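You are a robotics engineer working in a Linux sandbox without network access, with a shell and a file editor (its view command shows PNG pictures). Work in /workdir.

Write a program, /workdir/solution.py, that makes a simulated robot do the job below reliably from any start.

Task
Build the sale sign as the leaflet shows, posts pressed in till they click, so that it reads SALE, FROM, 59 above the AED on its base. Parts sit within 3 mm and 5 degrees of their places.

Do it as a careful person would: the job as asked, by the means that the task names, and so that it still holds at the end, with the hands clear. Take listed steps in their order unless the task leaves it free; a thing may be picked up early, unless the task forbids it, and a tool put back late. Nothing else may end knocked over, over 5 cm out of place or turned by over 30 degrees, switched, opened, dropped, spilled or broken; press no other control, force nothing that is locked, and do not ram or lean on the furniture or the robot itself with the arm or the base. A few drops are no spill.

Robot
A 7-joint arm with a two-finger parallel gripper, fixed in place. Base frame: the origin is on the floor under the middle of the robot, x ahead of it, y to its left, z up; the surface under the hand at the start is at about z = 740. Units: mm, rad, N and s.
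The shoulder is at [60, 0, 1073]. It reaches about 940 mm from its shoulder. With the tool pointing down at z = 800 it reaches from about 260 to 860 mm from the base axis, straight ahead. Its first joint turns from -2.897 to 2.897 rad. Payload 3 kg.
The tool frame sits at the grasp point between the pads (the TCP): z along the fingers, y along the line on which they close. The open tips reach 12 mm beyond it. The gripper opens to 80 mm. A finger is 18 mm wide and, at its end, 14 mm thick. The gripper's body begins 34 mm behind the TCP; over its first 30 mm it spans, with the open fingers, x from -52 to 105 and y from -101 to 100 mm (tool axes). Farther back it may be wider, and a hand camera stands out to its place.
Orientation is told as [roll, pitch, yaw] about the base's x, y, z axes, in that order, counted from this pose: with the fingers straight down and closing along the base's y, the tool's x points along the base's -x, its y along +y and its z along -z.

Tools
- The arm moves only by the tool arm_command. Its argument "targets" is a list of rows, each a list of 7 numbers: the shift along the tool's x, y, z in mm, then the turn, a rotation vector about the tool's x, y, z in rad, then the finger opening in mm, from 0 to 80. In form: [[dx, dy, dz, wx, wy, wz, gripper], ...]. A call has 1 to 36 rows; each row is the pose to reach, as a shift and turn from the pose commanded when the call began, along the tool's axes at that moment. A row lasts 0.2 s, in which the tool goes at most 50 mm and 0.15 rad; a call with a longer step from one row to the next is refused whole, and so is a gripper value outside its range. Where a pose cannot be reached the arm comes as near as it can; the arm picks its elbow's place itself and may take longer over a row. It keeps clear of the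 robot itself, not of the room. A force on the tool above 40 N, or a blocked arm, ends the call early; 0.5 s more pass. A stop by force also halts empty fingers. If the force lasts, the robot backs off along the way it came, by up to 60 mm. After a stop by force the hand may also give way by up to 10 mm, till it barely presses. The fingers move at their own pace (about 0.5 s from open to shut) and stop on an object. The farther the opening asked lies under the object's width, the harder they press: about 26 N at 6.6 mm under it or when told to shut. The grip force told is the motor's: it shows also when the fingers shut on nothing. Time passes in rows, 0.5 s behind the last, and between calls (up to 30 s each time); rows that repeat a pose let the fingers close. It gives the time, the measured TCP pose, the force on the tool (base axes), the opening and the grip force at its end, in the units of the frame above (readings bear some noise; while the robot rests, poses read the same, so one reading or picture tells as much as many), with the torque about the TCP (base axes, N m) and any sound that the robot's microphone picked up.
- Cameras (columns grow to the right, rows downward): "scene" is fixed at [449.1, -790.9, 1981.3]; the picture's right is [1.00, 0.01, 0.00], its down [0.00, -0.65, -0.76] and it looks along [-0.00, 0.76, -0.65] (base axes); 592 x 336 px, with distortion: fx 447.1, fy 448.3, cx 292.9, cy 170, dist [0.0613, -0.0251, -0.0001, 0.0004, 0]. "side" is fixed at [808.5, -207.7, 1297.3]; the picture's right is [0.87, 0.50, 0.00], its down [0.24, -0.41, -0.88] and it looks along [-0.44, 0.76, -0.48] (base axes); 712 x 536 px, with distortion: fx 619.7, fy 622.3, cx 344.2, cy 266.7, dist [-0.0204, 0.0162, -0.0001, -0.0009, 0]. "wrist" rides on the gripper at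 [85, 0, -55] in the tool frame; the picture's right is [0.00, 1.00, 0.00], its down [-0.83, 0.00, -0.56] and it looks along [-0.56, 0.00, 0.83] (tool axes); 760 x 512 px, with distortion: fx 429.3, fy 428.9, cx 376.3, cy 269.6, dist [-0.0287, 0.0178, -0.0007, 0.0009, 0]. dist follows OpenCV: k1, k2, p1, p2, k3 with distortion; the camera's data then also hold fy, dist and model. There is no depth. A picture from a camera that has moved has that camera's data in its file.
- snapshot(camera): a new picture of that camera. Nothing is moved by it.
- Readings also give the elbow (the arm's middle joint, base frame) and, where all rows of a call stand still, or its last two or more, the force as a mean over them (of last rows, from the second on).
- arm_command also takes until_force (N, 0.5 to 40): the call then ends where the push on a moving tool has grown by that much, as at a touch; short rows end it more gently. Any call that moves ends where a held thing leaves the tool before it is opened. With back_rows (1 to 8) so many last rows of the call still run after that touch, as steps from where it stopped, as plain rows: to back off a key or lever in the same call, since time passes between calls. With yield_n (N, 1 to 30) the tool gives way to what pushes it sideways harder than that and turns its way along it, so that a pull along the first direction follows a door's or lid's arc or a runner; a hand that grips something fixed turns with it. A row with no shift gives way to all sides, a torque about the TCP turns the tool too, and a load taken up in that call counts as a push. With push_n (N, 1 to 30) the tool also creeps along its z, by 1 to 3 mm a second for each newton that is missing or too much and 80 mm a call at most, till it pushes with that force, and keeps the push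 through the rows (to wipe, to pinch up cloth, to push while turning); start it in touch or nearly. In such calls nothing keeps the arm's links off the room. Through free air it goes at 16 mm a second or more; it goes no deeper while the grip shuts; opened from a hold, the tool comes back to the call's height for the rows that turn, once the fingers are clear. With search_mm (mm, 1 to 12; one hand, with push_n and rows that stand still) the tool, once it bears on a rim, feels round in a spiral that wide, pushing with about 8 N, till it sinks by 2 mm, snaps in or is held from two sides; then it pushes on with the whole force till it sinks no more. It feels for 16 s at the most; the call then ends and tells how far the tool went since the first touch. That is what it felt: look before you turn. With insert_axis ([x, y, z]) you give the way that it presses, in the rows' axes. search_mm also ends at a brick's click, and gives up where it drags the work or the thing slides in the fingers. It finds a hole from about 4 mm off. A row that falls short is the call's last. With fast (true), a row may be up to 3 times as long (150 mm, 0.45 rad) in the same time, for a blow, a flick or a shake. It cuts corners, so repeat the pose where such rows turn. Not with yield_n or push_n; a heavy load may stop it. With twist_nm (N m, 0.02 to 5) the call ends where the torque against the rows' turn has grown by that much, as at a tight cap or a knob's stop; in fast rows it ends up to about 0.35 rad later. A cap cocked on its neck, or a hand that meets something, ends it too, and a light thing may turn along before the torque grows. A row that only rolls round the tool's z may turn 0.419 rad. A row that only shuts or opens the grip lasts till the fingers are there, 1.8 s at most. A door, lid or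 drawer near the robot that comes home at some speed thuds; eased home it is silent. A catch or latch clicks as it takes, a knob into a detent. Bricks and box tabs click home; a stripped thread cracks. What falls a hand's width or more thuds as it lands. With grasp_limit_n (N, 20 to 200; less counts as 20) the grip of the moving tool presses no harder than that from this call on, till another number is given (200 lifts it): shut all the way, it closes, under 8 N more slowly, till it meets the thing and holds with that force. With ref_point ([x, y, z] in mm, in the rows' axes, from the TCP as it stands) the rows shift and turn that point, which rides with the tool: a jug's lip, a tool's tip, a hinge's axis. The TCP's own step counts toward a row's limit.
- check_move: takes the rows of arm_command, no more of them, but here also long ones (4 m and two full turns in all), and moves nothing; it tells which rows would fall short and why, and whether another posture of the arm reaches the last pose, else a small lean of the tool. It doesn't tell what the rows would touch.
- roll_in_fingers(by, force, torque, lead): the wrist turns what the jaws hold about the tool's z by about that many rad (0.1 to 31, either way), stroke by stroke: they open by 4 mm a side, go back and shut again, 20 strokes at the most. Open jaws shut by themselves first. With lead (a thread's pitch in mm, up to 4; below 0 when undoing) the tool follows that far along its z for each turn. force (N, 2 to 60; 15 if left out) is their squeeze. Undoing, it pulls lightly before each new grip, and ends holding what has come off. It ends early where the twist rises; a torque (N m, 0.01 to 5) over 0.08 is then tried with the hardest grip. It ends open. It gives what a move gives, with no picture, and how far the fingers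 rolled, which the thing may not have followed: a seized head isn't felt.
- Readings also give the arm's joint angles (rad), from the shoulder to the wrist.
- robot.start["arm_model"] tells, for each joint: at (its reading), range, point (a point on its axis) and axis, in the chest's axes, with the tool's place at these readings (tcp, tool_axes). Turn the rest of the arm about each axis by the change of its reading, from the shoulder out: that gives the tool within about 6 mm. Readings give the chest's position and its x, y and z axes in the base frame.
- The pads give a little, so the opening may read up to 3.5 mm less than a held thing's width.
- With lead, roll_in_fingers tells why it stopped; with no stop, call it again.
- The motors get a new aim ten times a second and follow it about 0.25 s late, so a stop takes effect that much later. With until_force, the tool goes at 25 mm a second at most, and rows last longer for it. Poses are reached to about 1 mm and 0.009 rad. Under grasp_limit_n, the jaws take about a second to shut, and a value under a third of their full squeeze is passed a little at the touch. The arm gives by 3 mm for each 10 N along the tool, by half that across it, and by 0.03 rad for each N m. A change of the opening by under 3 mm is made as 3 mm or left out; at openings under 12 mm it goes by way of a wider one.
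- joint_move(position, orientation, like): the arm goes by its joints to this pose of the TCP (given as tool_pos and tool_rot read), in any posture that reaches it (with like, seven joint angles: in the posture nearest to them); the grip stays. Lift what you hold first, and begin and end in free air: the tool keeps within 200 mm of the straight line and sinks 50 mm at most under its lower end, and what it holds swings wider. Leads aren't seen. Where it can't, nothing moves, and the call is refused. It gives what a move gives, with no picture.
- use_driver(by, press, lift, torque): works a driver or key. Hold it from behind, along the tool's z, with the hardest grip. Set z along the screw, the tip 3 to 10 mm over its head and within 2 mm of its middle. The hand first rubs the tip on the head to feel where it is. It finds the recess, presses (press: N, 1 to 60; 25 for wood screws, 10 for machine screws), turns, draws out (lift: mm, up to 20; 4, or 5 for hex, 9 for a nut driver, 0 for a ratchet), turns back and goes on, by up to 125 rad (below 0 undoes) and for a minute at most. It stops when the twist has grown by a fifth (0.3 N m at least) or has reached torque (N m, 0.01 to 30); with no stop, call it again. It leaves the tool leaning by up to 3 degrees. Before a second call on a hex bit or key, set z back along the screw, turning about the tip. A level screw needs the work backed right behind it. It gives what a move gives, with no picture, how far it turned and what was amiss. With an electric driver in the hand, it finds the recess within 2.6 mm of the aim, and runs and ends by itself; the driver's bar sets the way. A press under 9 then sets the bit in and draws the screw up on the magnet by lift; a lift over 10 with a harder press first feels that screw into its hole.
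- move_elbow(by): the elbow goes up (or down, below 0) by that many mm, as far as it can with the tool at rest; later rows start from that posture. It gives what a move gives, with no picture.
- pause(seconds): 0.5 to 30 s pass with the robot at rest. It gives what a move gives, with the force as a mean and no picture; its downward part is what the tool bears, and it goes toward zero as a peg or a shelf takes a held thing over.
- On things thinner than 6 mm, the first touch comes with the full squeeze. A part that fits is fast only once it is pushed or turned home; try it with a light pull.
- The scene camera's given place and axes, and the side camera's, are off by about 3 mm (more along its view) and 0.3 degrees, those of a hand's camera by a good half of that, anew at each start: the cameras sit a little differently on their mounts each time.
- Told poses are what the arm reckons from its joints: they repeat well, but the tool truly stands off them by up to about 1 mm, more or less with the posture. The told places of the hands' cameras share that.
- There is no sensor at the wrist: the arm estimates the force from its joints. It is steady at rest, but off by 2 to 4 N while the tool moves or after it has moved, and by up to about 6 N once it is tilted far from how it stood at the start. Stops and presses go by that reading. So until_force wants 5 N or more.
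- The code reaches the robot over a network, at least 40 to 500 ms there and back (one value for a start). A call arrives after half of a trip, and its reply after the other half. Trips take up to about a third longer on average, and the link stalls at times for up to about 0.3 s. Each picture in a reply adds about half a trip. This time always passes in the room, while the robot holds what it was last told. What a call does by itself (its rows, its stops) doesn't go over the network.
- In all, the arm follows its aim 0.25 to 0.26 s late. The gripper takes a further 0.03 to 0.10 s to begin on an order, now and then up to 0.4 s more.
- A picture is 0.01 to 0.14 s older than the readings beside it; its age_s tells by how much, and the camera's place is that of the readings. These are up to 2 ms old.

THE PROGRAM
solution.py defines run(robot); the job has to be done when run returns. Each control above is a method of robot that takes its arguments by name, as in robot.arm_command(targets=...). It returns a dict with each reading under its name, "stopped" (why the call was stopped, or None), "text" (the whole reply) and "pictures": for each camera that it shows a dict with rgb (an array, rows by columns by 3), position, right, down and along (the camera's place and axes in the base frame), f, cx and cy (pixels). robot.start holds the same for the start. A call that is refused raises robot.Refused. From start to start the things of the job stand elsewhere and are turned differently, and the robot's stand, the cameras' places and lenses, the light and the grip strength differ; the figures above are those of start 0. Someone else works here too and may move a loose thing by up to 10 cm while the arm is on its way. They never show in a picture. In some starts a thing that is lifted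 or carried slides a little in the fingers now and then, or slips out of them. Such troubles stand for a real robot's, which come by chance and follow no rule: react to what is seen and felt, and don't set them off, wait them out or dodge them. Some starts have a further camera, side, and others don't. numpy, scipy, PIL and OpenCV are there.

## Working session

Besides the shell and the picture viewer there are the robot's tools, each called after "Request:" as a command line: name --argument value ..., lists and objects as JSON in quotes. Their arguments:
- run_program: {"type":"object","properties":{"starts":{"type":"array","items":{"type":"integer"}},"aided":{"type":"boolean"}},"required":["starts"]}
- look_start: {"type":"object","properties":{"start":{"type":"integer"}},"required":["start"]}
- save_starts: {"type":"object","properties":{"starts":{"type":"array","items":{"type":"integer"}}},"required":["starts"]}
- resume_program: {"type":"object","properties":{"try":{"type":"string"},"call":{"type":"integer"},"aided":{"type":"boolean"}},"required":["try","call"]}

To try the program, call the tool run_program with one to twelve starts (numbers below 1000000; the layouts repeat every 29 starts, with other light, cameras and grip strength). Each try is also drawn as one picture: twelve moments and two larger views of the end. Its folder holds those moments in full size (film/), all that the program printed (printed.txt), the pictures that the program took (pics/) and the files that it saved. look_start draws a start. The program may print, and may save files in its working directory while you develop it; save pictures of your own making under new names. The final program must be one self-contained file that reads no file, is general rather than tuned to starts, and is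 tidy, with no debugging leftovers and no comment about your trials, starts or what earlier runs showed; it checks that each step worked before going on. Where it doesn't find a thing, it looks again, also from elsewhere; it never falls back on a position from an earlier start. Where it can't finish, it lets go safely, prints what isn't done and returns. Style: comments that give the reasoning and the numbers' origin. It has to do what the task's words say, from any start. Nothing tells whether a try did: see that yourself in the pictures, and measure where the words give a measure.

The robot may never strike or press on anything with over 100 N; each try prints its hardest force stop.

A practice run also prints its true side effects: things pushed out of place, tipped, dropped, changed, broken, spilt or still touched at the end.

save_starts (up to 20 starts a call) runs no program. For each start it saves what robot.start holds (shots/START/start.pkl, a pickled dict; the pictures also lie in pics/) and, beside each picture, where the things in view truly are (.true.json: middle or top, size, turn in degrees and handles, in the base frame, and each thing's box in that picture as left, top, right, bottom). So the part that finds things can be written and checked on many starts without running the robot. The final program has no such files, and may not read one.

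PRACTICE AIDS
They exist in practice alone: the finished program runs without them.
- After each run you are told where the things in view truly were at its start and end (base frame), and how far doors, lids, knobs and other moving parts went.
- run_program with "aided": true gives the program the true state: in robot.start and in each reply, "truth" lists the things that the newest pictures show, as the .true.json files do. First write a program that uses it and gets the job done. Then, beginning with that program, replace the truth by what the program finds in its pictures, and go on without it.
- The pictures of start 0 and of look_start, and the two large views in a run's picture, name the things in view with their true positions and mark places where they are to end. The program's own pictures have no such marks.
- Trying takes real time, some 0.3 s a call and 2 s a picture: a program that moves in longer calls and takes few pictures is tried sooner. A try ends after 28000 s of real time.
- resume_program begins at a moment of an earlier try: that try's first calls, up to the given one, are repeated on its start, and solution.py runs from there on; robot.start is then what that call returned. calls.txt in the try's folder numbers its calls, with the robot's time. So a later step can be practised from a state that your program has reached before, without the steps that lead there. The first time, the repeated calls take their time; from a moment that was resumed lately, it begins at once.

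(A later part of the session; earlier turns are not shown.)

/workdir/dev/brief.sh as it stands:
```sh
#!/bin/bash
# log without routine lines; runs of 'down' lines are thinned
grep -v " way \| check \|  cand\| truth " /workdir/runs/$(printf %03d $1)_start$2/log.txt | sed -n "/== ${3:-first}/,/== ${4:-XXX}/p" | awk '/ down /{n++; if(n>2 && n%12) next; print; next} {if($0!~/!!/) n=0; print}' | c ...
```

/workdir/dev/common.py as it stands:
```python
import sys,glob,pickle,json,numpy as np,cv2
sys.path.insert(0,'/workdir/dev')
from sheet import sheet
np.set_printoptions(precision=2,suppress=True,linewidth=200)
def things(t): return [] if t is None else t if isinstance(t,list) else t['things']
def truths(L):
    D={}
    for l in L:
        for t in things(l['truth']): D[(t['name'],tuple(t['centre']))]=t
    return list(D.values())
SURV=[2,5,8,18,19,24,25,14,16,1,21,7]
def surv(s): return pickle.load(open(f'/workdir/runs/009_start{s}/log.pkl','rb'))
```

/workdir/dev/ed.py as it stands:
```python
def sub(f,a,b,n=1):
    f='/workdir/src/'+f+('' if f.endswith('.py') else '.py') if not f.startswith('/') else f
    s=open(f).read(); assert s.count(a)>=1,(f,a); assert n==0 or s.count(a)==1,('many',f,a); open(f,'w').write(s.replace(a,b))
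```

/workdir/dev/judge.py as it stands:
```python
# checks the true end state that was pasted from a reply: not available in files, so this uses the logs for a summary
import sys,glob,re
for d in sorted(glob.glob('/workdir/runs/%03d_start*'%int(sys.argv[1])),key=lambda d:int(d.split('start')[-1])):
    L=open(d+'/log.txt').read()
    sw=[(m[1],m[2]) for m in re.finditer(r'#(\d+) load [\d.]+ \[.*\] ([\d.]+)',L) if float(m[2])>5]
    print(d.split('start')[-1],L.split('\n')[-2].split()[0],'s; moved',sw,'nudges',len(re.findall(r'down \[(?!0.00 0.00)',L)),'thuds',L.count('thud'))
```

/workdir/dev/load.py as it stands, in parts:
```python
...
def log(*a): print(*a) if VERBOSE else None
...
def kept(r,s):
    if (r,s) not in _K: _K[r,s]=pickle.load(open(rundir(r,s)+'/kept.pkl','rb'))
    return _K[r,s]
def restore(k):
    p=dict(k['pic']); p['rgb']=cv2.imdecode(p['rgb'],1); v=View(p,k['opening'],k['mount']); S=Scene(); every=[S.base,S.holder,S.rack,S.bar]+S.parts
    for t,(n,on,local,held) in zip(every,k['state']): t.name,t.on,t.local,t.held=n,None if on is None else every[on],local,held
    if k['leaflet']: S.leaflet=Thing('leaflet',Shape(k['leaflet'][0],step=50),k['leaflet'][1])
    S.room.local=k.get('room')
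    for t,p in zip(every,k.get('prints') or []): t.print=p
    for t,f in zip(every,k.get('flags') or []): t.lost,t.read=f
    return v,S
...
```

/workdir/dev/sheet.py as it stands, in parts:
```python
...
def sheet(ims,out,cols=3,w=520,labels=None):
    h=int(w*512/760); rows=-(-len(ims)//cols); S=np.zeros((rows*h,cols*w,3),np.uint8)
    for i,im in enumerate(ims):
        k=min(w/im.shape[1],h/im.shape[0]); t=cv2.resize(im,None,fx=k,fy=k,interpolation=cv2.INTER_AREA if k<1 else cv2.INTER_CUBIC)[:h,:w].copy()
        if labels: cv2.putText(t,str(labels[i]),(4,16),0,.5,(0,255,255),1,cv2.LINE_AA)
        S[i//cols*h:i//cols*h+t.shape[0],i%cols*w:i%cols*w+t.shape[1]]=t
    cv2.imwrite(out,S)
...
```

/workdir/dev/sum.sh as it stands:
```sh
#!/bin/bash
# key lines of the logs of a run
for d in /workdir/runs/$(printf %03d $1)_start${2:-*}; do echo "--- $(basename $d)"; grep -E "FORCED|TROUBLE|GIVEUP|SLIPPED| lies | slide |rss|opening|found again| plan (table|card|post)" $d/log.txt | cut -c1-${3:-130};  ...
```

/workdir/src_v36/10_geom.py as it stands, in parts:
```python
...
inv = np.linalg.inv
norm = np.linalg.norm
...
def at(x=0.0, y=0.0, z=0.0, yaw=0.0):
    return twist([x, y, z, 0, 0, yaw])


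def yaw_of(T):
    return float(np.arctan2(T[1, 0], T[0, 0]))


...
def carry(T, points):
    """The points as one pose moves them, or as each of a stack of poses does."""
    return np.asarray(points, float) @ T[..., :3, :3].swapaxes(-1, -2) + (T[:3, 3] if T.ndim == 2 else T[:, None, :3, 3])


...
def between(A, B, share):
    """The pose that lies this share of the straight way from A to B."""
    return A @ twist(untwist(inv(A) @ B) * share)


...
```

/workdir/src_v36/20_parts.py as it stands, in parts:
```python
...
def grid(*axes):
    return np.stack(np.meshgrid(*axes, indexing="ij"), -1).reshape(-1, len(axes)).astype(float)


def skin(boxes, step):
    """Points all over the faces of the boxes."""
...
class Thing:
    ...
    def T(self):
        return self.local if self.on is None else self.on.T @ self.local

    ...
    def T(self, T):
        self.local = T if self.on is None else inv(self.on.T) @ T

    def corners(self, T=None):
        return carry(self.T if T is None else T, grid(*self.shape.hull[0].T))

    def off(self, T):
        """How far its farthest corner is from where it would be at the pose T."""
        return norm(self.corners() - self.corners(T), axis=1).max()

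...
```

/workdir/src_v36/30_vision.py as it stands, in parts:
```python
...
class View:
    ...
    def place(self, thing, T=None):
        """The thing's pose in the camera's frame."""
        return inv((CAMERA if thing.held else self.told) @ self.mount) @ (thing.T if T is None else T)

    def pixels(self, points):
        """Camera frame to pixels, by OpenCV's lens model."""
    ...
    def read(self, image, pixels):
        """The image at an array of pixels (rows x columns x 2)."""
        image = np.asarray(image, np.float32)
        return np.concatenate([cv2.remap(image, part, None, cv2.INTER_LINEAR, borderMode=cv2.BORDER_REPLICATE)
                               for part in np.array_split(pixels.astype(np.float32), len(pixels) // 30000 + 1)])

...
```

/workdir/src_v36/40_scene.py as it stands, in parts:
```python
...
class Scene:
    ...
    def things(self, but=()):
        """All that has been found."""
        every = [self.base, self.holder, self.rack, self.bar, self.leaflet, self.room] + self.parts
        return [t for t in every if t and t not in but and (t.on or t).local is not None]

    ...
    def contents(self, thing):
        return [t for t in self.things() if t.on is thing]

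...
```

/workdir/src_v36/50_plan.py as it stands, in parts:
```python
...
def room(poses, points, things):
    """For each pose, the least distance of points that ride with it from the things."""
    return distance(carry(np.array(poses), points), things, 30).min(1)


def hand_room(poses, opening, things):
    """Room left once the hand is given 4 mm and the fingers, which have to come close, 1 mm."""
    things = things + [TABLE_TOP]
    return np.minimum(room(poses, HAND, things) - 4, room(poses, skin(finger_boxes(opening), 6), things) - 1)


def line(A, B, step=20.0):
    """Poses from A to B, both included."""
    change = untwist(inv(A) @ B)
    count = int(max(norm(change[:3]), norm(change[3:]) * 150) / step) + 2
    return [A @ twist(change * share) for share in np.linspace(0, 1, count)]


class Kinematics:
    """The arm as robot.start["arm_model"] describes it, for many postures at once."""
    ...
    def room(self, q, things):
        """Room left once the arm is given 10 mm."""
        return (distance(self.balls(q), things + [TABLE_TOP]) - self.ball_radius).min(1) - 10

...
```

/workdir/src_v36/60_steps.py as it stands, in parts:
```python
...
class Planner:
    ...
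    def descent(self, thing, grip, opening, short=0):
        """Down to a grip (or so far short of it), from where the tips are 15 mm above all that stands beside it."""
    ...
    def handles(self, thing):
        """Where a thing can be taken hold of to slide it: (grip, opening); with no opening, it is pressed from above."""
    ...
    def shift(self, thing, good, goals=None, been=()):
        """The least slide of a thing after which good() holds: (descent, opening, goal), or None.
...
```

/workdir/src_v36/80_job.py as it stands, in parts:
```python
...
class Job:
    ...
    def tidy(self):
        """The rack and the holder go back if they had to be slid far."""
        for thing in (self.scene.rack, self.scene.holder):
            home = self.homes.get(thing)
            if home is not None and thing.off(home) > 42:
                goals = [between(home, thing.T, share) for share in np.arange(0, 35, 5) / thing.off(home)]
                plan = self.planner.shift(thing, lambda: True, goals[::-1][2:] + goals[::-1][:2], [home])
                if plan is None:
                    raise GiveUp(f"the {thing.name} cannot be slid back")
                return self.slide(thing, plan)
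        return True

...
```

```bash
cd /workdir/dev && sed -n 1,150p ../src/60_steps.py; sed -n 283,308p ../src/80_job.py; cat > t_tidy.py <<'EOF'
from load import *
import load
K=kept(36,82); start=pickle.load(open(glob.glob('/workdir/shots/*/start.pkl')[0],'rb'))
v,S0=restore(K[50]); v,S=restore(K[153])
home=S0.rack.T; print(home[:3,3],S.rack.T[:3,3],np.degrees(yaw_of(home)),np.degrees(yaw_of(S.rack.T)),S.rack.off(home))
kin=Kinematics(start); P=Planner(kin,S); thing=S.rack
for g,o in P.handles(thing):
    d=P.descent(thing,g,o,0); print(g[:3,3],o,d is not None, hand_room([thing.T@g],o,S.things(but=[thing])))
goals=[between(home,thing.T,s) for s in np.arange(0,35,5)/thing.off(home)]
moving=[thing]+S.contents(thing); points=np.vstack([carry(inv(thing.T)@t.T,t.shape.skin[::3]) for t in moving]); others=S.things(but=moving)
print(room([thing.T,home]+goals,points,others), [room(line(thing.T,g,10),points,others).min() for g in goals])
print(norm(home[:2,3]-S.rack.T[:2,3]), [norm(restore(K[i])[1].numbers[1].T[:2,3]-S.numbers[1].T[:2,3]) for i in (50,)])
EOF
python t_tidy.py
```

```text
# ----------------------------------------------------------------------------
# How each part may be taken and put in
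# ----------------------------------------------------------------------------

@dataclasses.dataclass(eq=False)
class Step:
    """One part and where it is to go."""
    part: Thing
    carrier: Thing      # what it goes into or onto
    places: list        # the poses on the carrier that would do
    grips: list         # (cost, tool pose in the part's frame), the cheapest first
    entry: float = 0.0  # how far above its place the part begins to go in
    slide: float = 0.0  # how much of that way it may slide by itself
    gap: float = 20.0   # how much wider than the part the fingers open, to come and to go

    def span(self, grip):
        return abs(grip[:3, 1]).round() @ self.part.shape.size

    def opening(self, grip):
        return min(self.span(grip) + self.gap, 80.0)


@dataclasses.dataclass
class Stroke:
    """A straight way down: where it begins and ends, and the posture at its beginning."""
    cost: float
    top: np.ndarray
    end: np.ndarray
    posture: np.ndarray


@dataclasses.dataclass
class Transfer:
    """One way to do a step."""
    cost: float
    step: Step
    grip: np.ndarray
    descent: Stroke
    place: np.ndarray
    dead_end: int = 0       # the number of its stage, if the part will not get on from there


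TILTS = (0, -0.15, 0.15, -0.3, 0.3)     # in the plane of the pads: gains reach or room


def by_cost(grips):
    return sorted(grips, key=lambda grip: grip[0])


def grips_at(height, offsets):
    """Grips from above, either way round. An offset is towards the camera, which then sees that end."""
    return by_cost((abs(tilt) * 8 + cost, at(yaw=flip) @ hand_pose(-offset, 0, height, pitch=tilt))
                   for offset, cost in offsets for tilt in TILTS for flip in (0, np.pi))


def any_grips(part, rough=False):
    """Grips from above on a part that lies any way. With the hand leaning by 45 degrees one way at
    the taking and the other way at the putting, a part gets a quarter turn. In a rough grip the pads
    are not square to a part that leans; that is good enough to lift it and lay it down elsewhere."""
    grips = []
    for rank in (0, 1):
        frame, half = part.lying(rank)
        up = (part.T @ frame)[2, :3]
        if up[2] < 0.5 or half[1] > 36:
            continue
        lean, flat = -np.arctan2(up[1], up[2]), half[2] < 3
        places = np.linspace(11 - half[0], half[0] - 11, 3 + 2 * int(half[0] / 35))
        for roll in np.linspace(0, np.clip(lean, -0.45, 0.45), 1 + rough * min(int(abs(lean) / 0.06), 3)):
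            # The fingers' lowest corner goes this far below the part's top: nearly to the table, or less
            # where something is in the way, or beyond a card that has room under it. A pad is 21 mm long.
            step = half[1] * abs(np.sin(roll))
            depths = (12, 6, 1.8) if flat else (min(2 * half[2] - 3, 27), min(2 * half[2] - 7, 19))
            depths = [depth + step for depth in depths if not flat or depth + 2 * step < 21]
            for x, tilt, flip, (i, depth) in itertools.product(
                    places, (0, -0.4, 0.4, -0.8, 0.8) + (-1.15, 1.15) * int(half[2] > 30), (0, np.pi), enumerate(depths)):
                height = half[2] - depth + 12 * np.cos(tilt) + 9 * abs(np.sin(tilt))
                cost = rank + 0.3 * i + abs(tilt) * (1.5 if flat else 0.3) + abs(x) / 300 + 2 * abs(roll)
                grips.append((cost, frame @ twist([0, 0, 0, roll, 0, 0]) @ hand_pose(x, 0, height, flip, tilt)))
    return by_cost(grips)


def table_step(part, grips):
    # Where the fingers would meet the table first, the part may fall the last 20 mm.
    return Step(part, TABLE_TOP, [], grips, entry=20, slide=20, gap=13)


def post_step(post, base, sockets):
    # 13 mm below the top, the pads lie fully on the post and the pin stays 8 mm off the hand's body.
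    return Step(post, base, [at(x, 0, BASE_TOP, yaw) for x in sockets for yaw in (0, np.pi)],
                grips_at(post.shape.size[2] - 13, [(0, 0)]), entry=TENON)


def card_step(card, base, x, z):
    # The hand cannot follow a card all the way down between the posts. It is let go
    # once both its edges run at least 16 mm deep in their grooves.
    number = card.shape is NUMBER
    offsets = [(0, 0), (4, 0.05), (-4, 0.05), (15, 0.5)] if number else [(15, 0), (0, 0.1), (36, 0.2), (57, 0.6), (-57, 2.5)]
    return Step(card, base, [at(x, 0, BASE_TOP + z)], grips_at(card.shape.size[2] - 7, offsets),
                entry=LONG - z, slide=(SHORT if number else LONG - z) - 16)


def bar_step(bar, base):
    # The tips stay 3 mm above the table.
    return Step(bar, base, [at(0, 0, BASE_TOP + LONG, yaw) for yaw in (0, np.pi)],
                grips_at(15, [(28, 0), (50, 0.6), (-30, 2.5), (70, 3)]), entry=PIN)


class Planner:
    def __init__(self, kinematics, scene):
        self.kinematics, self.scene = kinematics, scene
        self.spurned = []       # poses that the tool did not get to

    def open_to(self, T):
        return self.kinematics.within_reach(T) and all(norm(untwist(inv(S) @ T) * (1, 1, 1, 30, 30, 30)) > 6 for S in self.spurned)

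    def stroke(self, top, end, opening, things, least=0):
        if not (self.open_to(top) and self.open_to(end)) or hand_room([end], opening, things)[0] < least:
            return None
        poses = line(top, end, 25)
        free = hand_room(poses, opening, things).min()
        found = free >= least and self.kinematics.follow(poses, things)
        return Stroke(found[0] + 0.1 * max(5 - free, 0), top, end, found[1][0]) if found else None

    def descent(self, thing, grip, opening, short=0):
        """Down to a grip (or so far short of it), from where the tips are 15 mm above all that stands beside it."""
        end = raised(thing.T @ grip, short)
        if end[2, 2] > 0.1:
            return None
        neighbours = self.scene.contents(thing.on or thing) + [thing]
        height = max(carry(t.T, t.shape.skin)[:, 2].max() for t in neighbours) + 27
        return self.stroke(raised(end, max(height - end[2, 3], 40)), end, opening, self.scene.things())

    def insertion(self, step, place, grip, lenient=False):
        """From 15 mm above the entry down to where the part is let go. Once it is in the hand, and
        sits a little otherwise than planned, the margins may be used up in part."""
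        home, things = step.carrier.T @ place @ grip, self.scene.things(but=[step.part])
        top, opening = raised(home, step.entry + 15), step.opening(grip)
        if home[2, 2] > 0.1 or not self.kinematics.within_reach(top):
            return None
        slides = np.arange(0, step.slide + 1, 4.0)[::-1]
        free = np.minimum.accumulate(hand_room([raised(home, s) for s in slides], opening, things))
        if free[0] < -2.5 * lenient:
            return None
        slide = slides[free >= min(free[0], 2)].min()
        stroke = self.stroke(top, raised(home, slide), opening, things, -2.5 * lenient)
        if stroke:
            stroke.cost += slide / 60
        return stroke

    def transfer(self, step, thorough=True):
        if plan:
            return self.slide(thing, plan)
        for other in neighbours:
            with self.scene.supposing():
                other.local = None
                ideal = planner.shift(thing, good)
            aside = ideal and planner.shift(other, lambda: planner.shift(thing, good, [ideal[-1]]))
            if aside:
                return self.slide(other, aside)
        if thing in self.scene.parts:       # a fallen part may have to be worked out of its corner bit by bit
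            before = planner.openness(carry(thing.T, thing.shape.middle), thing)
            plan = planner.shift(thing, lambda: planner.openness(carry(thing.T, thing.shape.middle), thing) > before + 20)
            if plan:
                return self.slide(thing, plan)
        raise GiveUp(f"the {thing.name} cannot be brought within reach")

    def arrange(self):
        """The base and the bar are brought within reach first, while nothing stands in the way."""
        scene, planner, steps = self.scene, self.planner, self.steps
        if not planner.placeable(steps):
            return self.make_room(scene.base, lambda: planner.placeable(steps, 8), [scene.bar])
        good = functools.partial(planner.all_roomy, steps[-1:], steps[:-1])
        plan = not good() and planner.shift(scene.bar, good)
        return self.slide(scene.bar, plan) if plan else True

    def tidy(self):
[272.79 713.65 740.  ] [262.01 652.48 740.  ] -62.53881515099915 -70.85847184661671 83.08224390162852
[ 10.  -62.5  29. ] 38 True [16.]
[ 10.  -62.5  29. ] 38 True [16.]
[-35.  -62.5  29. ] 38 True [16.]
[-35.  -62.5  29. ] 38 True [16.]
[ 55.  -62.5  29. ] 38 True [16.]
[ 55.  -62.5  29. ] 38 True [16.]
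[ 1.34 30.   30.   30.   29.67 26.24 22.81 19.4  15.99] [np.float64(-3.786173482378871), np.float64(-2.255702028204354), np.float64(-3.369977752324843), np.float64(-4.246472305982593), np.float64(-2.7870326514664328), np.float64(-4.123364374952786), np.float64(-1.9120224325939432)]
62.1115044084259 [np.float64(69.75055235040975)]
```

```bash
cd /workdir/dev && cat > e.py <<'EOF'
from ed import sub
sub('80_job','''                plan = self.planner.shift(thing, lambda: True, goals[::-1][2:] + goals[::-1][:2], [home])
''','''                # Just short of home will do, and is easier to reach. If it cannot turn where it stands, it is drawn clear first.
                shifts = [at(*shift) @ thing.T for shift in grid(*[np.arange(-60, 61, 10)] * 2)]
                misses = [norm(thing.corners(T) - thing.corners(home), axis=1).max() for T in shifts]
                nearer = [shifts[i] for i in np.argsort(misses) if misses[i] < thing.off(home) - 8]
                plan = self.planner.shift(thing, lambda: True, goals[::-1][2:] + goals[::-1][:2] + nearer, [home])
''')
EOF
python e.py; cat > t_tidy.py <<'EOF'
from load import *
import load
K=kept(36,82); start=pickle.load(open(glob.glob('/workdir/shots/*/start.pkl')[0],'rb'))
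v,S0=restore(K[50]); v,S=restore(K[153])
home=S0.rack.T
J=Job.__new__(Job); J.scene=S; J.kinematics=Kinematics(start); J.planner=Planner(J.kinematics,S); J.homes={S.rack:home}
def slide(thing,plan):
    thing.T=plan[-1]; print('slid',thing.off(home),thing.T[:2,3]-home[:2,3])
J.slide=slide
for _ in range(4):
    t=time.time(); r=J.tidy(); print(r,time.time()-t)
    if r: break
EOF
python t_tidy.py
```

```text
slid 51.48741164435626 [-20.78 -21.17]
None 0.25496625900268555
slid 19.95291124900794 [-8.07 -8.22]
None 0.16406607627868652
True 8.58306884765625e-05
```

```bash
cd /workdir && for s in 77 78 83 85 87; do dev/sum.sh 36 $s 150; done; python dev/judge.py 36 2>&1 | tail -14; dev/brief.sh 36 82 FROM SALE 140 | head -50
```

```text
--- 036_start77
   64 #10 slide base [0.00 -28.0 0.00] 60 [0.00 0.00 -1.00]
   82 #12 found again base [-4.04 4.84 0.00]
  256 #47 slide card rack [0.00 -56.0 0.00] 38 [0.00 0.00 -1.00]
  280 #49 found again card rack [-0.86 -0.26 0.00]
  411 #76 TROUBLE the top bar is not where it was
  444 #82 lies None True [0.00 0.00 1.00] [445.2 461.9 748.0]
  487 #90 slide card rack [0.10 36.1 0.00] 38 [0.00 0.00 -1.00]
  509 #92 found again card rack [-1.03 -1.06 0.00]
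  514 #93 rss 295
--- 036_start78
  271 #17 TROUBLE the first long post has shifted in the fingers
  626 #75 rss 276
--- 036_start83
  289 #45 TROUBLE the 9 slipped out of the fingers
  313 #49 SLIPPED
  440 #74 rss 267
--- 036_start85
  231 #39 slide card rack [-28.0 -70.0 0.00] 38 [0.00 0.00 -1.00]
  267 #41 found again card rack [0.80 -0.06 0.00]
  424 #67 TROUBLE the top bar slipped out of the fingers
  460 #73 lies None True [0.00 0.00 1.00] [472.2 344.3 748.0]
  509 #81 slide card rack [22.4 57.8 0.00] 38 [0.00 0.00 -1.00]
  541 #83 found again card rack [1.38 -1.41 0.00]
  548 #84 rss 308
--- 036_start87
  186 #28 slide card rack [-42.0 -70.0 0.00] 38 [0.00 0.00 -1.00]
  217 #30 found again card rack [0.01 -0.32 0.00]
  464 #71 lies None True [0.57 0.00 0.82] [339.1 423.2 933.2]
  565 #89 TROUBLE the top bar is not where it was
  601 #95 lies None True [0.00 0.00 1.00] [465.5 296.1 748.0]
  648 #103 slide card rack [33.9 51.1 0.00] 38 [0.00 0.00 -1.00]
  682 #105 found again card rack [-0.09 -0.83 0.00]
  690 #106 rss 297
76 449 s; moved [] nudges 0 thuds 0
77 514 s; moved [] nudges 0 thuds 0
78 626 s; moved [('17', '26.59')] nudges 36 thuds 0
79 503 s; moved [] nudges 0 thuds 0
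80 466 s; moved [] nudges 0 thuds 0
81 460 s; moved [] nudges 0 thuds 0
82 997 s; moved [('85', '10.41'), ('89', '5.03')] nudges 2 thuds 0
83 440 s; moved [('49', '28.76')] nudges 0 thuds 0
84 496 s; moved [] nudges 0 thuds 0
85 548 s; moved [] nudges 0 thuds 0
86 374 s; moved [] nudges 0 thuds 0
87 690 s; moved [('53', '10.29')] nudges 6 thuds 0
  659 #94 == FROM
  659 #94 plan base 1.28 [15.0 -0.00 33.0] [0.00 0.00 -1.00] [0.00 0.00 134.0] [0.00 0.00 -1.00]
  671 #96 grasp off [0.93 1.08 -0.12 8.60 2.01 0.74] 2.60
  673 #97 held (0.47 0.49) [0.05 -0.40 -2.25]
  673 #97 load 0.47 [-0.11 -0.06 0.04 0.00 -1.29 -0.00] 0.21
  679 #98 held (0.55 0.56) [-0.10 0.26 0.79]
  679 #98 load 0.55 [0.02 -0.06 -0.05 0.00 0.70 0.00] 0.12
  688 #99 held (0.75 0.75) [0.31 6.87 114.6]
  688 #99 load 0.75 [1.59 -0.06 -0.02 0.00 3.37 0.00] 1.73
  688 #99 off [2.28 -0.59 7.56 -2.43 -4.30 4.38]
  690 #100 off [-0.39 0.59 3.13 0.44 4.56 -3.56]
  691 #101 off [0.92 0.27 2.17 4.92 -7.30 -3.47]
  692 #102 off [-1.26 -0.35 0.32 0.73 3.41 3.74]
  695 #104 held (0.61 0.75) [0.26 -0.21 31.6]
  695 #104 load 0.75 [0.26 -0.06 -0.21 0.00 31.6 0.00] 2.95
  698 #104 down [0.00 0.00] False 37.40 36.00
  710 #105 seated FROM (0.40 4)
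  710 #105 search FROM [476.8 516.1 894.0]
  712 #106 seated FROM (0.40 -4)
  729 #109 found 3 0.75 [475.6 519.0 928.2] ()
  747 #112 found 3 0.51 [478.8 515.4 925.1] ()
  747 #112 orient (0.00 0.00 0.00 0.00)
  761 #113 orient (0.35 0.00 -0.33 0.00)
  768 #114 orient (0.35 0.00 -0.33 0.00)
  768 #114 lies None False [0.14 0.01 0.99] [478.8 515.4 925.1]
  768 #114 plan card rack 0.94 [43.3 0.00 25.0] [0.00 0.00 -1.00] [-108.0 -62.5 8.00] [0.00 0.00 -1.00]
  783 #117 grasp off [-0.11 -0.80 -0.09 0.55 -0.43 -3.86] 3.00
  785 #118 held (0.69 0.57) [-0.54 5.61 -17.9]
  785 #118 load 0.69 [0.08 -0.06 -0.20 -0.00 0.45 0.00] 0.24
  796 #119 held (0.57 0.48) [0.27 2.57 -8.43]
  796 #119 load 0.57 [0.33 -0.06 -0.23 0.00 0.72 0.00] 0.44
  799 #120 held (0.49 0.44) [0.27 2.60 -4.42]
  799 #120 load 0.49 [0.23 -0.06 -0.23 0.00 0.55 0.00] 0.36
  799 #120 off [-0.40 -0.49 7.78 0.32 -0.44 1.96]
  800 #121 off [0.82 -0.35 3.47 0.33 -0.46 -4.02]
  802 #122 off [-0.28 -0.32 2.44 0.13 -0.72 -2.76]
  804 #122 down [0.00 0.00] False -2.14 0.00
  806 #122 search FROM [166.1 735.0 768.0]
  824 #125 found 3 0.68 [169.7 737.5 765.5] ()
  842 #128 found 3 0.80 [166.5 734.6 768.0] ()
  842 #128 orient (0.00 0.00 0.00 0.00)
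  854 #129 orient (0.94 0.00 -0.45 0.00)
  854 #129 lies card rack True [-0.00 0.00 1.00] [166.5 734.6 768.0]
  854 #129 plan base 0.92 [-15.0 0.00 33.0] [0.00 0.00 -1.00] [0.00 0.00 134.0] [0.00 0.00 -1.00]
  866 #131 grasp off [0.82 0.40 0.38 8.39 -0.91 4.01] 2.60
  868 #132 held (0.91 0.91) [-0.24 -0.16 -2.74]
  868 #132 load 0.91 [-0.24 -0.06 -0.19 0.00 -3.07 0.00] 0.58
  871 #133 held (0.63 0.67) [0.33 -0.01 15.3]
  871 #133 load 0.63 [0.15 -0.06 -0.45 0.00 4.21 0.00] 0.77
  878 #134 held (0.82 0.84) [0.34 -0.84 6.36]
```

```bash
cd /workdir && dev/brief.sh 36 78 first short 140 | head -50; grep -n "check" runs/036_start78/log.txt | head -8; echo; dev/brief.sh 36 87 FROM "top bar" 140 | head -80
```

```text
   70 #10 == first long post
   70 #10 plan base 0.12 [0.00 0.00 179.0] [0.00 0.00 -1.00] [82.0 0.00 34.0] [0.00 0.00 -1.00]
   86 #12 grasp off [-0.71 -0.53 -0.58 -1.91 4.08 3.06] 15.90
   88 #13 held (0.77 0.81 0.67 0.65 0.65 0.63 0.63 0.60 0.57) [0.59 -0.27 -14.8]
   88 #13 load 0.77 [0.50 0.02 -0.08 -0.57 -5.28 2.37] 0.60
   99 #14 held (0.80 0.81 0.66 0.65 0.63 0.63 0.64 0.61 0.58) [0.87 -0.29 -7.83]
   99 #14 load 0.80 [0.75 0.05 -0.19 -0.79 -4.73 1.32] 0.86
  105 #15 held (0.79 0.81 0.69 0.64 0.64 0.63 0.62 0.62 0.62) [1.01 -0.39 -8.74]
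  105 #15 load 0.79 [0.86 0.02 -0.24 -0.94 -3.16 2.57] 0.96
  105 #15 off [-1.80 -0.05 8.26 -0.30 -1.87 -0.43]
  107 #16 off [0.08 0.27 2.78 -0.44 -2.14 -0.60]
  110 #16 down [0.00 0.00] True 19.20 0.00
  114 #16 down [-0.75 -1.30] True 19.18 0.00
  156 #16 down [2.25 -1.30] True 18.78 0.00
  207 #16 down [-3.00 2.60] True 18.40 0.00
  261 #16 down [4.50 0.00] True 17.19 0.00
  271 #17 held (0.39 0.84 0.62 0.60 0.59 0.58 0.57 0.54 0.52) [0.87 -1.14 -152.6]
  271 #17 load 0.84 [0.87 0.03 -1.14 -0.75 -152.6 1.30] 26.59
  271 #17 TROUBLE the first long post has shifted in the fingers
  274 #18 held (0.86 0.86 0.66 0.64 0.60 0.61 0.57 0.57 0.56) [0.14 -0.09 -0.55]
  274 #18 load 0.86 [0.42 0.01 -0.27 -1.21 -1.88 2.18] 0.55
  277 #19 held (0.88 0.88 0.66 0.69 0.66 0.61 0.59 0.58 0.59) [0.21 -0.11 0.08]
  277 #19 load 0.88 [0.50 0.02 -0.31 -1.08 -1.45 1.51] 0.62
  277 #19 off [-1.57 -0.45 8.50 -0.87 3.21 -3.44]
  280 #20 off [0.67 -0.61 3.09 -3.83 -5.92 5.09]
  282 #21 off [-0.16 -0.31 2.23 -0.55 2.77 -4.16]
  285 #21 down [0.00 0.00] True 2.99 0.00
  287 #21   !! (heard: snap)
  287 #21 press 20 True
  290 #21 == short post
18:   70 #10 check card rack 0.84 [0.03 -0.68 0.00 0.00 0.00 -7.82]
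26:   80 #11 check post holder 0.85 [-1.71 1.00 0.00 0.00 0.00 -1.26]
27:   80 #11 check first long post 0.75 [0.07 0.13 0.59 -0.54 6.23 1.07]
36:  105 #15 check base 0.85 [-0.53 0.23 0.00 0.00 0.00 0.49]
38:  107 #16 check base 0.81 [-0.17 0.02 0.00 0.00 0.00 -0.12]
86:  277 #19 check base 0.82 [-0.11 0.06 0.00 0.00 0.00 -0.50]
88:  280 #20 check base 0.78 [0.20 -0.19 0.00 0.00 0.00 0.18]
90:  282 #21 check base 0.85 [0.01 -0.06 0.00 0.00 0.00 0.13]

  320 #46 == FROM
  320 #46 plan base 0.98 [-15.0 0.00 33.0] [0.00 0.00 -1.00] [0.00 0.00 134.0] [0.00 0.00 -1.00]
  340 #48 grasp off [-0.39 0.46 -0.16 9.54 -0.34 0.98] 2.90
  343 #49 held (0.68 0.68) [0.11 -0.21 -0.34]
  343 #49 load 0.68 [0.10 0.27 -0.18 0.00 -0.06 0.00] 0.34
  348 #50 held (0.54 0.55) [0.05 -0.25 -0.80]
  348 #50 load 0.54 [0.02 0.27 -0.28 0.00 1.13 0.00] 0.44
  353 #51 held (0.48 0.50) [0.19 -0.61 -1.08]
  353 #51 load 0.48 [0.07 0.27 -0.22 0.00 0.41 0.00] 0.37
  353 #51 off [-0.51 1.08 7.77 1.88 3.14 3.18]
  355 #52 off [0.20 -0.54 3.43 -2.93 -4.46 -5.13]
  358 #53 held (0.55 0.66) [0.00 -0.08 106.6]
  358 #53 load 0.66 [0.00 0.27 -0.08 0.00 106.6 0.00] 10.29
  362 #54 held (0.74 0.54) [0.30 0.64 -91.5]
  362 #54 load 0.74 [-0.60 0.27 -0.07 0.00 -1.11 0.00] 0.72
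  367 #55 held (0.56 0.56) [0.16 -0.50 -112.4]
  367 #55 load 0.56 [0.20 0.27 -0.01 0.00 -0.44 0.00] 0.34
  367 #55 off [-0.91 0.75 7.66 -1.08 2.41 2.62]
  369 #56 off [-0.18 0.30 3.07 6.29 -1.53 -5.69]
  372 #57 held (0.52 0.52) [-0.04 -0.04 -6.76]
  372 #57 load 0.52 [-0.11 0.27 -0.04 0.00 -0.31 0.00] 0.30
  372 #57 down [0.00 0.00] True 86.20 28.00
  377 #58 held (0.42 0.51) [-0.05 -0.03 -42.8]
  377 #58 load 0.42 [-0.05 0.27 -0.00 0.00 -0.26 0.00] 0.28
  377 #58 down [-0.75 -1.30] True 86.82 28.00
  382 #59 held (0.53 0.46) [-0.06 0.01 24.2]
  382 #59 load 0.53 [-0.12 0.27 -0.01 0.00 -0.18 0.00] 0.30
  385 #59 down [-1.50 0.00] True 68.71 28.00
  390 #60 held (0.51 0.48) [0.05 -0.01 -32.7]
  390 #60 load 0.51 [0.03 0.27 -0.04 0.00 -0.08 0.00] 0.27
  392 #60 down [-0.75 1.30] True 82.07 28.00
  397 #61 held (0.44 0.45) [0.13 0.07 13.7]
  397 #61 load 0.44 [0.09 0.27 0.04 0.00 -0.34 0.00] 0.29
  399 #61 down [0.75 1.30] True 79.71 28.00
  403 #62 held (0.47 0.43) [-0.07 -0.01 -32.7]
  403 #62 load 0.47 [0.02 0.27 0.03 0.00 -0.36 0.00] 0.27
  405 #62 down [1.50 0.00] True 79.09 28.00
  410 #63 held (0.44 0.33) [-0.10 0.17 64.9]
  410 #63 load 0.44 [-0.12 0.27 0.09 0.00 -0.35 0.00] 0.32
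  415 #63 down [0.75 -1.30] True 29.71 28.00
  424 #64 seated FROM (-0.22 0)
  424 #64 search FROM [336.2 422.1 894.0]
  427 #65 seated FROM (-0.22 0)
  444 #68 found 3 1.17 [339.5 423.3 934.1] ()
  464 #71 found 3 0.99 [339.1 423.2 933.2] ()
  464 #71 orient (-0.29 0.00 0.87 0.00)
  464 #71 lies None True [0.57 0.00 0.82] [339.1 423.2 933.2]
  464 #71 plan base 4.62 [36.0 -0.00 33.0] [-0.30 0.00 -0.96] [0.00 0.00 134.0] [-0.20 -0.22 -0.96]
  489 #74 grasp off [0.96 0.28 0.23 -1.97 -2.68 -1.06] 2.90
  491 #75 held (0.72 0.71) [0.20 -0.51 8.99]
  491 #75 load 0.72 [0.23 0.27 -0.68 -0.00 5.31 -0.00] 1.03
  495 #76 held (0.68 0.71) [0.18 -0.59 6.58]
  495 #76 load 0.68 [-0.02 0.27 -0.18 -0.00 -0.04 -0.00] 0.33
  498 #77 held (0.70 0.78) [0.23 -0.63 6.67]
  498 #77 load 0.70 [0.04 0.27 -0.20 -0.00 0.32 -0.00] 0.35
  498 #77 off [-0.69 0.54 7.93 0.56 -2.87 0.86]
  500 #78 off [0.14 -0.02 3.05 0.78 -2.70 0.64]
  503 #79 held (0.59 0.70) [0.15 -0.17 14.4]
  503 #79 load 0.70 [0.15 0.27 -0.17 -0.00 14.4 -0.00] 1.66
  507 #79 down [0.00 0.00] False 35.96 36.00
  514 #80 seated FROM (0.87 0)
  514 #80 == SALE
  514 #80 plan base 0.89 [57.0 -0.00 43.0] [0.00 0.00 -1.00] [0.00 0.00 174.0] [0.00 0.00 -1.00]
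  529 #82 grasp off [0.13 -0.79 0.28 -7.27 1.49 -5.76] 2.90
  531 #83 held (1.00 1.00) [0.16 -0.53 1.40]
  531 #83 load 1.00 [0.01 0.27 0.12 0.00 -3.86 -0.00] 0.50
  536 #84 held (0.88 0.90) [0.26 -0.68 -6.34]
  536 #84 load 0.88 [-0.15 0.27 -0.23 -0.00 0.34 -0.00] 0.39
  542 #85 held (0.86 0.81) [-0.02 -0.69 -16.0]
  542 #85 load 0.86 [-0.07 0.27 -0.26 -0.00 0.55 -0.00] 0.38
  542 #85 off [-0.91 0.37 7.71 -1.92 -0.95 -4.34]
  544 #86 off [0.48 -0.08 3.13 -2.10 -0.79 5.27]
  546 #87 held (0.92 0.95) [0.07 -0.14 11.8]
  546 #87 load 0.92 [-0.10 0.27 -0.25 -0.00 0.91 -0.00] 0.40
  551 #87 down [0.00 0.00] True 0.42 -0.00
  557 #88 seated SALE (0.94 0)
  557 #88 == top bar
```

```bash
cd /workdir/dev && cat pair.py; grep -n "check base" ../runs/036_start87/log.txt | sed -n 1,40p | cut -c1-100; python pair.py 2 760 36:87:52 36:87:53 36:87:57 36:87:63
```

```text
from load import *
ims=[];lab=[]
for a in sys.argv[3:]:
    r,s,i=map(int,a.split(':')); v,S=restore(kept(r,s)[i]); ims.append(draw(v,S.things(but=[S.leaflet]),S.things(),2 if int(sys.argv[2])>760 else 1)); lab.append(a)
sheet(ims,'/workdir/v/sheet.png',int(sys.argv[1]),int(sys.argv[2]),lab)
36:   90 #15 check base 0.77 [-0.47 0.31 0.00 0.00 0.00 -0.04]
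38:   93 #16 check base 0.75 [0.31 0.07 0.00 0.00 0.00 0.28]
56:  129 #21 check base 0.55 [0.22 -0.30 0.00 0.00 0.00 -1.21]
58:  131 #22 check base 0.52 [0.27 0.35 0.00 0.00 0.00 0.35]
76:  175 #27 check base 0.53 [0.04 -0.38 0.00 0.00 0.00 -0.24]
78:  177 #28 check base 0.51 [-0.10 -0.14 0.00 0.00 0.00 -0.02]
103:  246 #35 check base 0.76 [-0.01 0.37 0.00 0.00 0.00 0.34]
105:  248 #36 check base 0.77 [-0.17 0.08 0.00 0.00 0.00 0.12]
111:  269 #38 check base 0.71 [0.15 0.01 0.00 0.00 0.00 -3.73]
126:  299 #43 check base 0.81 [-0.19 -0.28 0.00 0.00 0.00 2.86]
128:  301 #44 check base 0.78 [-0.07 -0.15 0.00 0.00 0.00 0.50]
134:  320 #46 check base 0.75 [0.17 0.40 0.00 0.00 0.00 0.09]
149:  353 #51 check base 0.77 [-0.35 -0.17 0.00 0.00 0.00 -0.18]
151:  355 #52 check base 0.76 [0.16 0.14 0.00 0.00 0.00 -0.05]
160:  367 #55 check base 0.78 [-0.10 0.12 0.00 0.00 0.00 0.25]
162:  369 #56 check base 0.81 [0.07 -0.12 0.00 0.00 0.00 -0.34]
186:  424 #64 check base 0.77 [0.21 0.31 0.00 0.00 0.00 0.88]
190:  427 #65 check base 0.74 [-0.29 0.30 0.00 0.00 0.00 -0.96]
218:  476 #72 check base 0.76 [-0.11 -0.05 0.00 0.00 0.00 0.21]
229:  498 #77 check base 0.81 [0.33 -0.42 0.00 0.00 0.00 -1.04]
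231:  500 #78 check base 0.78 [0.06 0.14 0.00 0.00 0.00 0.47]
237:  514 #80 check base 0.73 [-0.20 0.69 0.00 0.00 0.00 -0.61]
252:  542 #85 check base 0.75 [-0.06 -0.56 0.00 0.00 0.00 0.25]
254:  544 #86 check base 0.73 [-0.50 -0.01 0.00 0.00 0.00 -0.83]
260:  557 #88 check base 0.72 [0.35 0.36 0.00 0.00 0.00 -0.61]
316:  634 #100 check base 0.91 [-0.50 -1.23 0.00 0.00 0.00 0.69]
318:  636 #101 check base 0.85 [0.32 -0.13 0.00 0.00 0.00 -0.46]
324:  648 #103 check base 0.75 [-0.58 0.63 0.00 0.00 0.00 -0.60]
334:  690 #106 check base 0.77 [0.29 -0.16 0.00 0.00 0.00 0.95]
```

View /workdir/v/sheet.png

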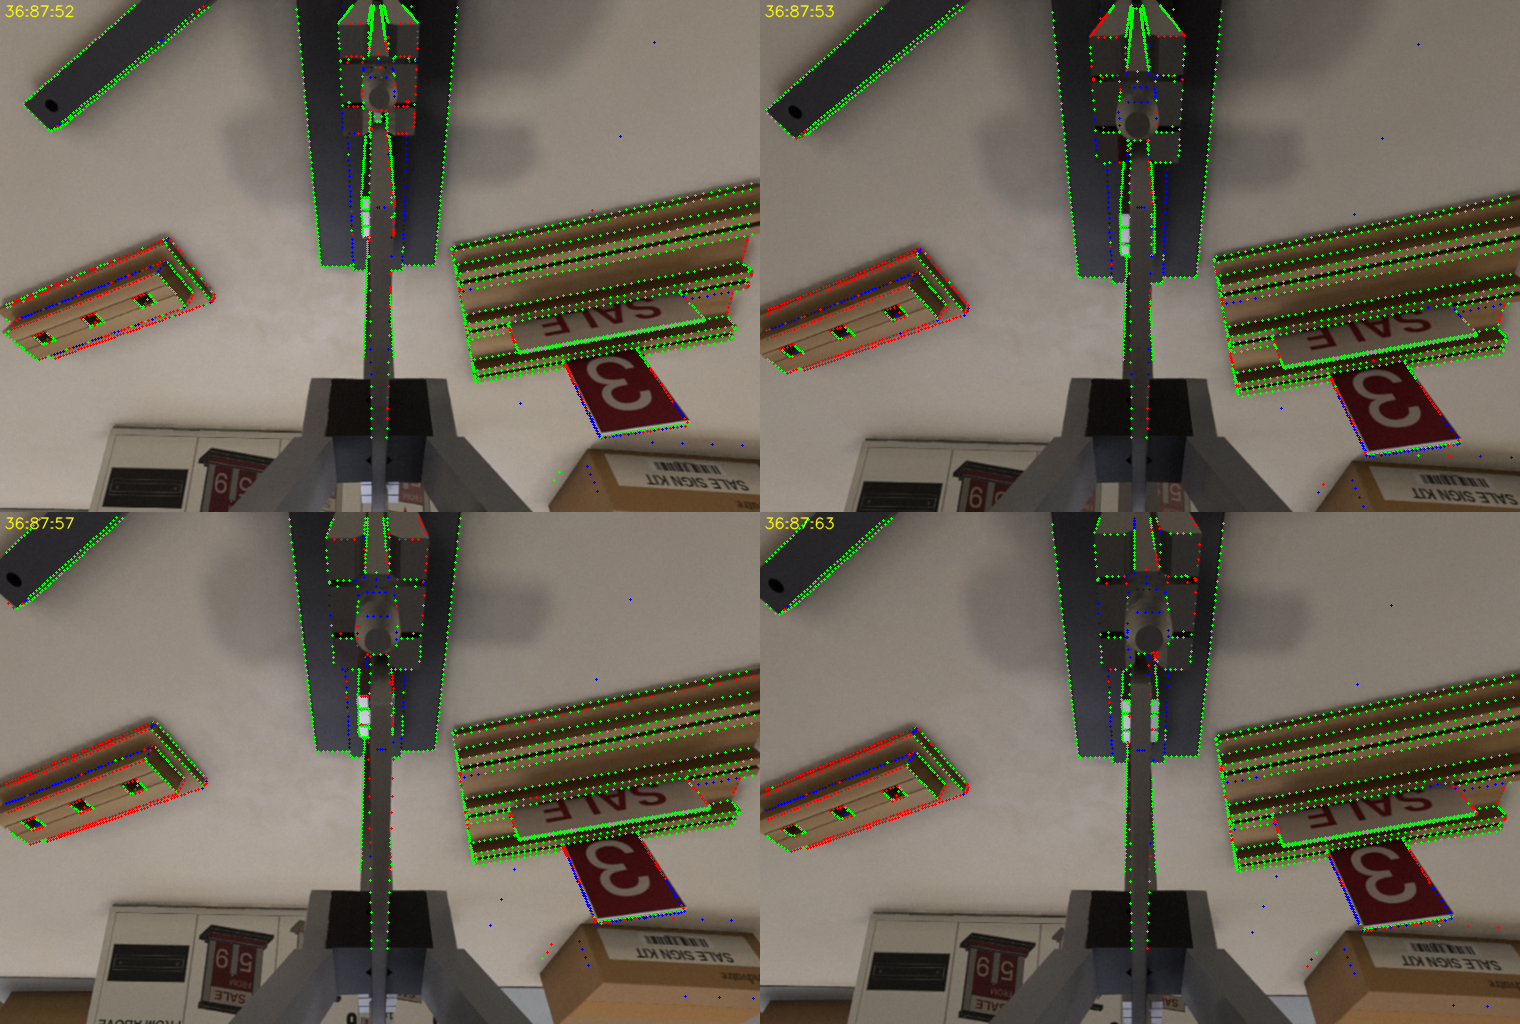

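```bash
cd /workdir/dev && cat > z.py <<'EOF'
from load import *
ims=[];lab=[]
for a in sys.argv[1:]:
    r,s,i=map(int,a.split(':')); v,S=restore(kept(r,s)[i]); part=next(t for t in S.things() if t.held)
    im=cv2.resize(v.lens['rgb'][:,:,::-1],None,fx=3,fy=3,interpolation=cv2.INTER_CUBIC); im=np.clip(im*1.8,0,255).astype(np.uint8)
    c=v.pixels(carry(v.place(part),grid(*part.shape.hull[0].T)))
    for p in c: cv2.circle(im,tuple(((p+.5)*3-.5).round().astype(int).tolist()),3,(0,255,0),1)
    ims.append(im[60*3:400*3,340*3:420*3]); lab.append(a)
cv2.imwrite('/workdir/v/sheet.png',np.hstack(ims))
EOF
python z.py 36:87:50 36:87:52 36:87:53 36:87:54 36:87:55 36:87:57
```

```text
(no output)
```

View /workdir/v/sheet.png

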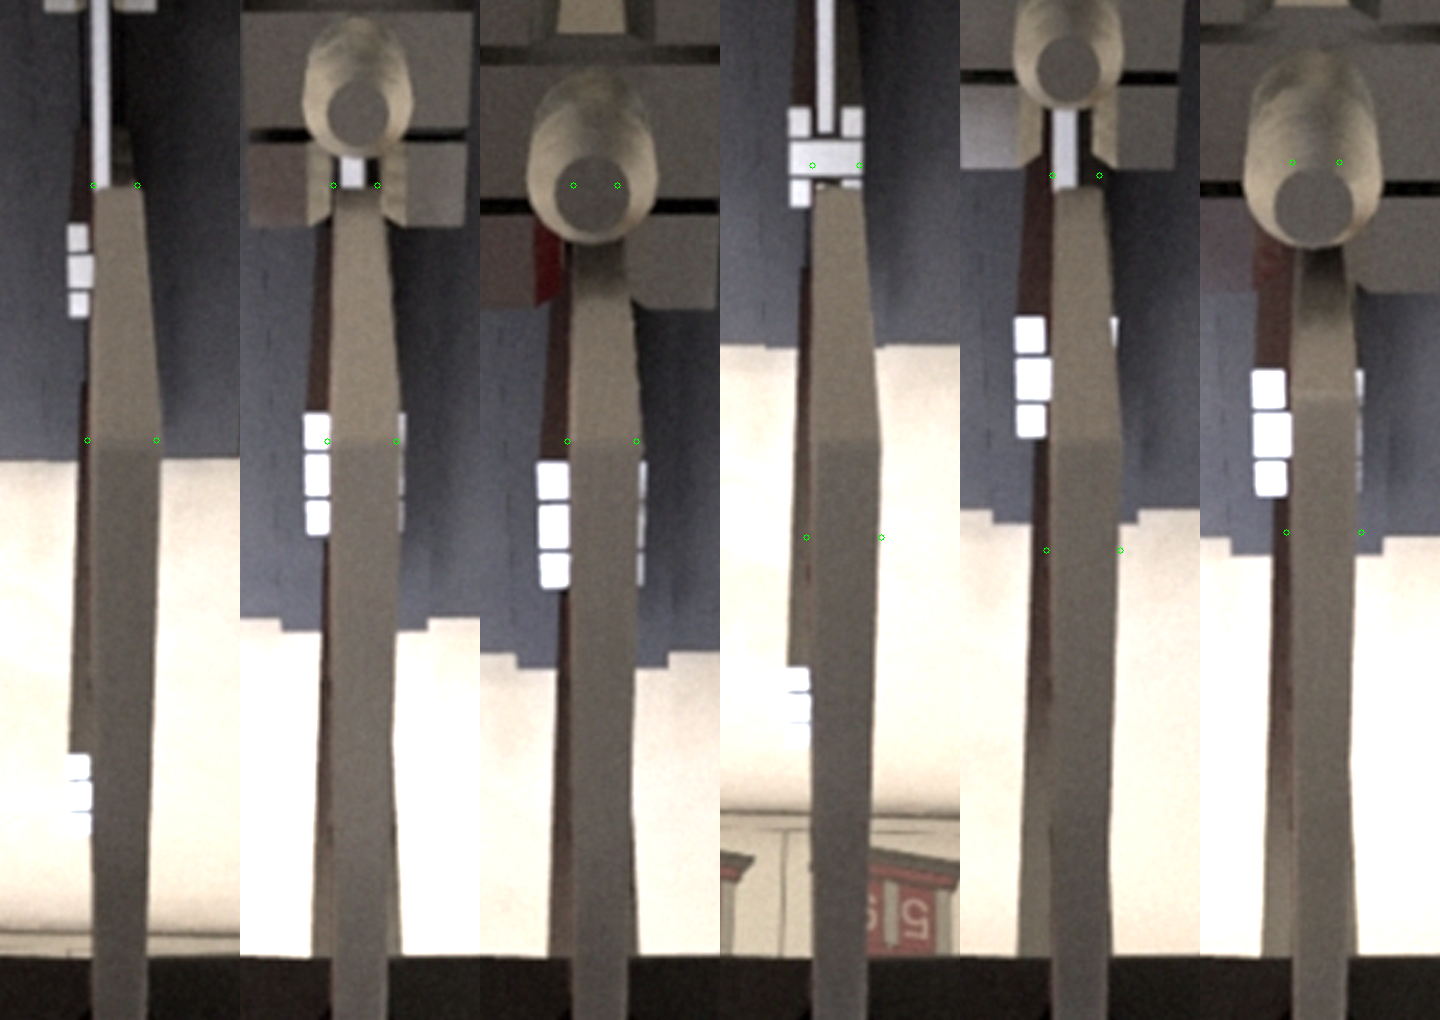

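```bash
cd /workdir && ls runs | sed 's/_start.*//' | uniq -c | tail -22 | tr '\n' ' '; echo; ls cases/*.pkl | grep -v '/[0-9]*.pkl'; cat > dev/probes.py <<'EOF'
# collects (picture before, picture after) of every probe in the logged runs
from load import *
import re
out=[]
for d in sorted(glob.glob('/workdir/runs/0[23][0-9]_start*')):
    r=int(d.split('/')[-1][:3])
    if r<24 or not os.path.exists(d+'/kept.pkl'): continue
    L=open(d+'/log.txt').read().split('\n'); K=None; prev=None; part=None; ref=None
    for l in L:
        m=re.match(r'\s*\d+ #(\d+) (\S+) (.*)',l)
        if not m: continue
        i,w,rest=int(m[1]),m[2],m[3]
        if w=='==': part=rest; ref=None
        if w=='off': ref=i
        if w in('way','grasp'): ref=None
        if w=='load' and ref is not None and i>ref and 'post' not in part:
            K=K or pickle.load(open(d+'/kept.pkl','rb'))
            if any(s[3] for s in K[i]['state']): out.append(dict(id=(r,int(d.split('start')[1]),i),part=part,off=float(rest.split()[-1]),a=K[ref],b=K[i]))
pickle.dump(out,open('/workdir/cases/probes.pkl','wb'))
print(len(out),[(o['id'],o['part'],o['off']) for o in out if o['off']>3.5])
EOF
cd dev && python probes.py
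```

```text
      1 015       1 016       1 017       1 018       2 019       6 020      12 021      12 022      10 023       1 024       8 025       8 026       8 027      12 028      12 029      12 030       3 031       1 032       4 033       6 034       4 035      12 036 
cases/leaf.pkl
cases/posts.pklTraceback (most recent call last):
  File "/workdir/dev/probes.py", line 7, in <module>
    if r<24 or not os.path.exists(d+'/kept.pkl'): continue
                   ^^
NameError: name 'os' is not defined. Did you forget to import 'os'?
```

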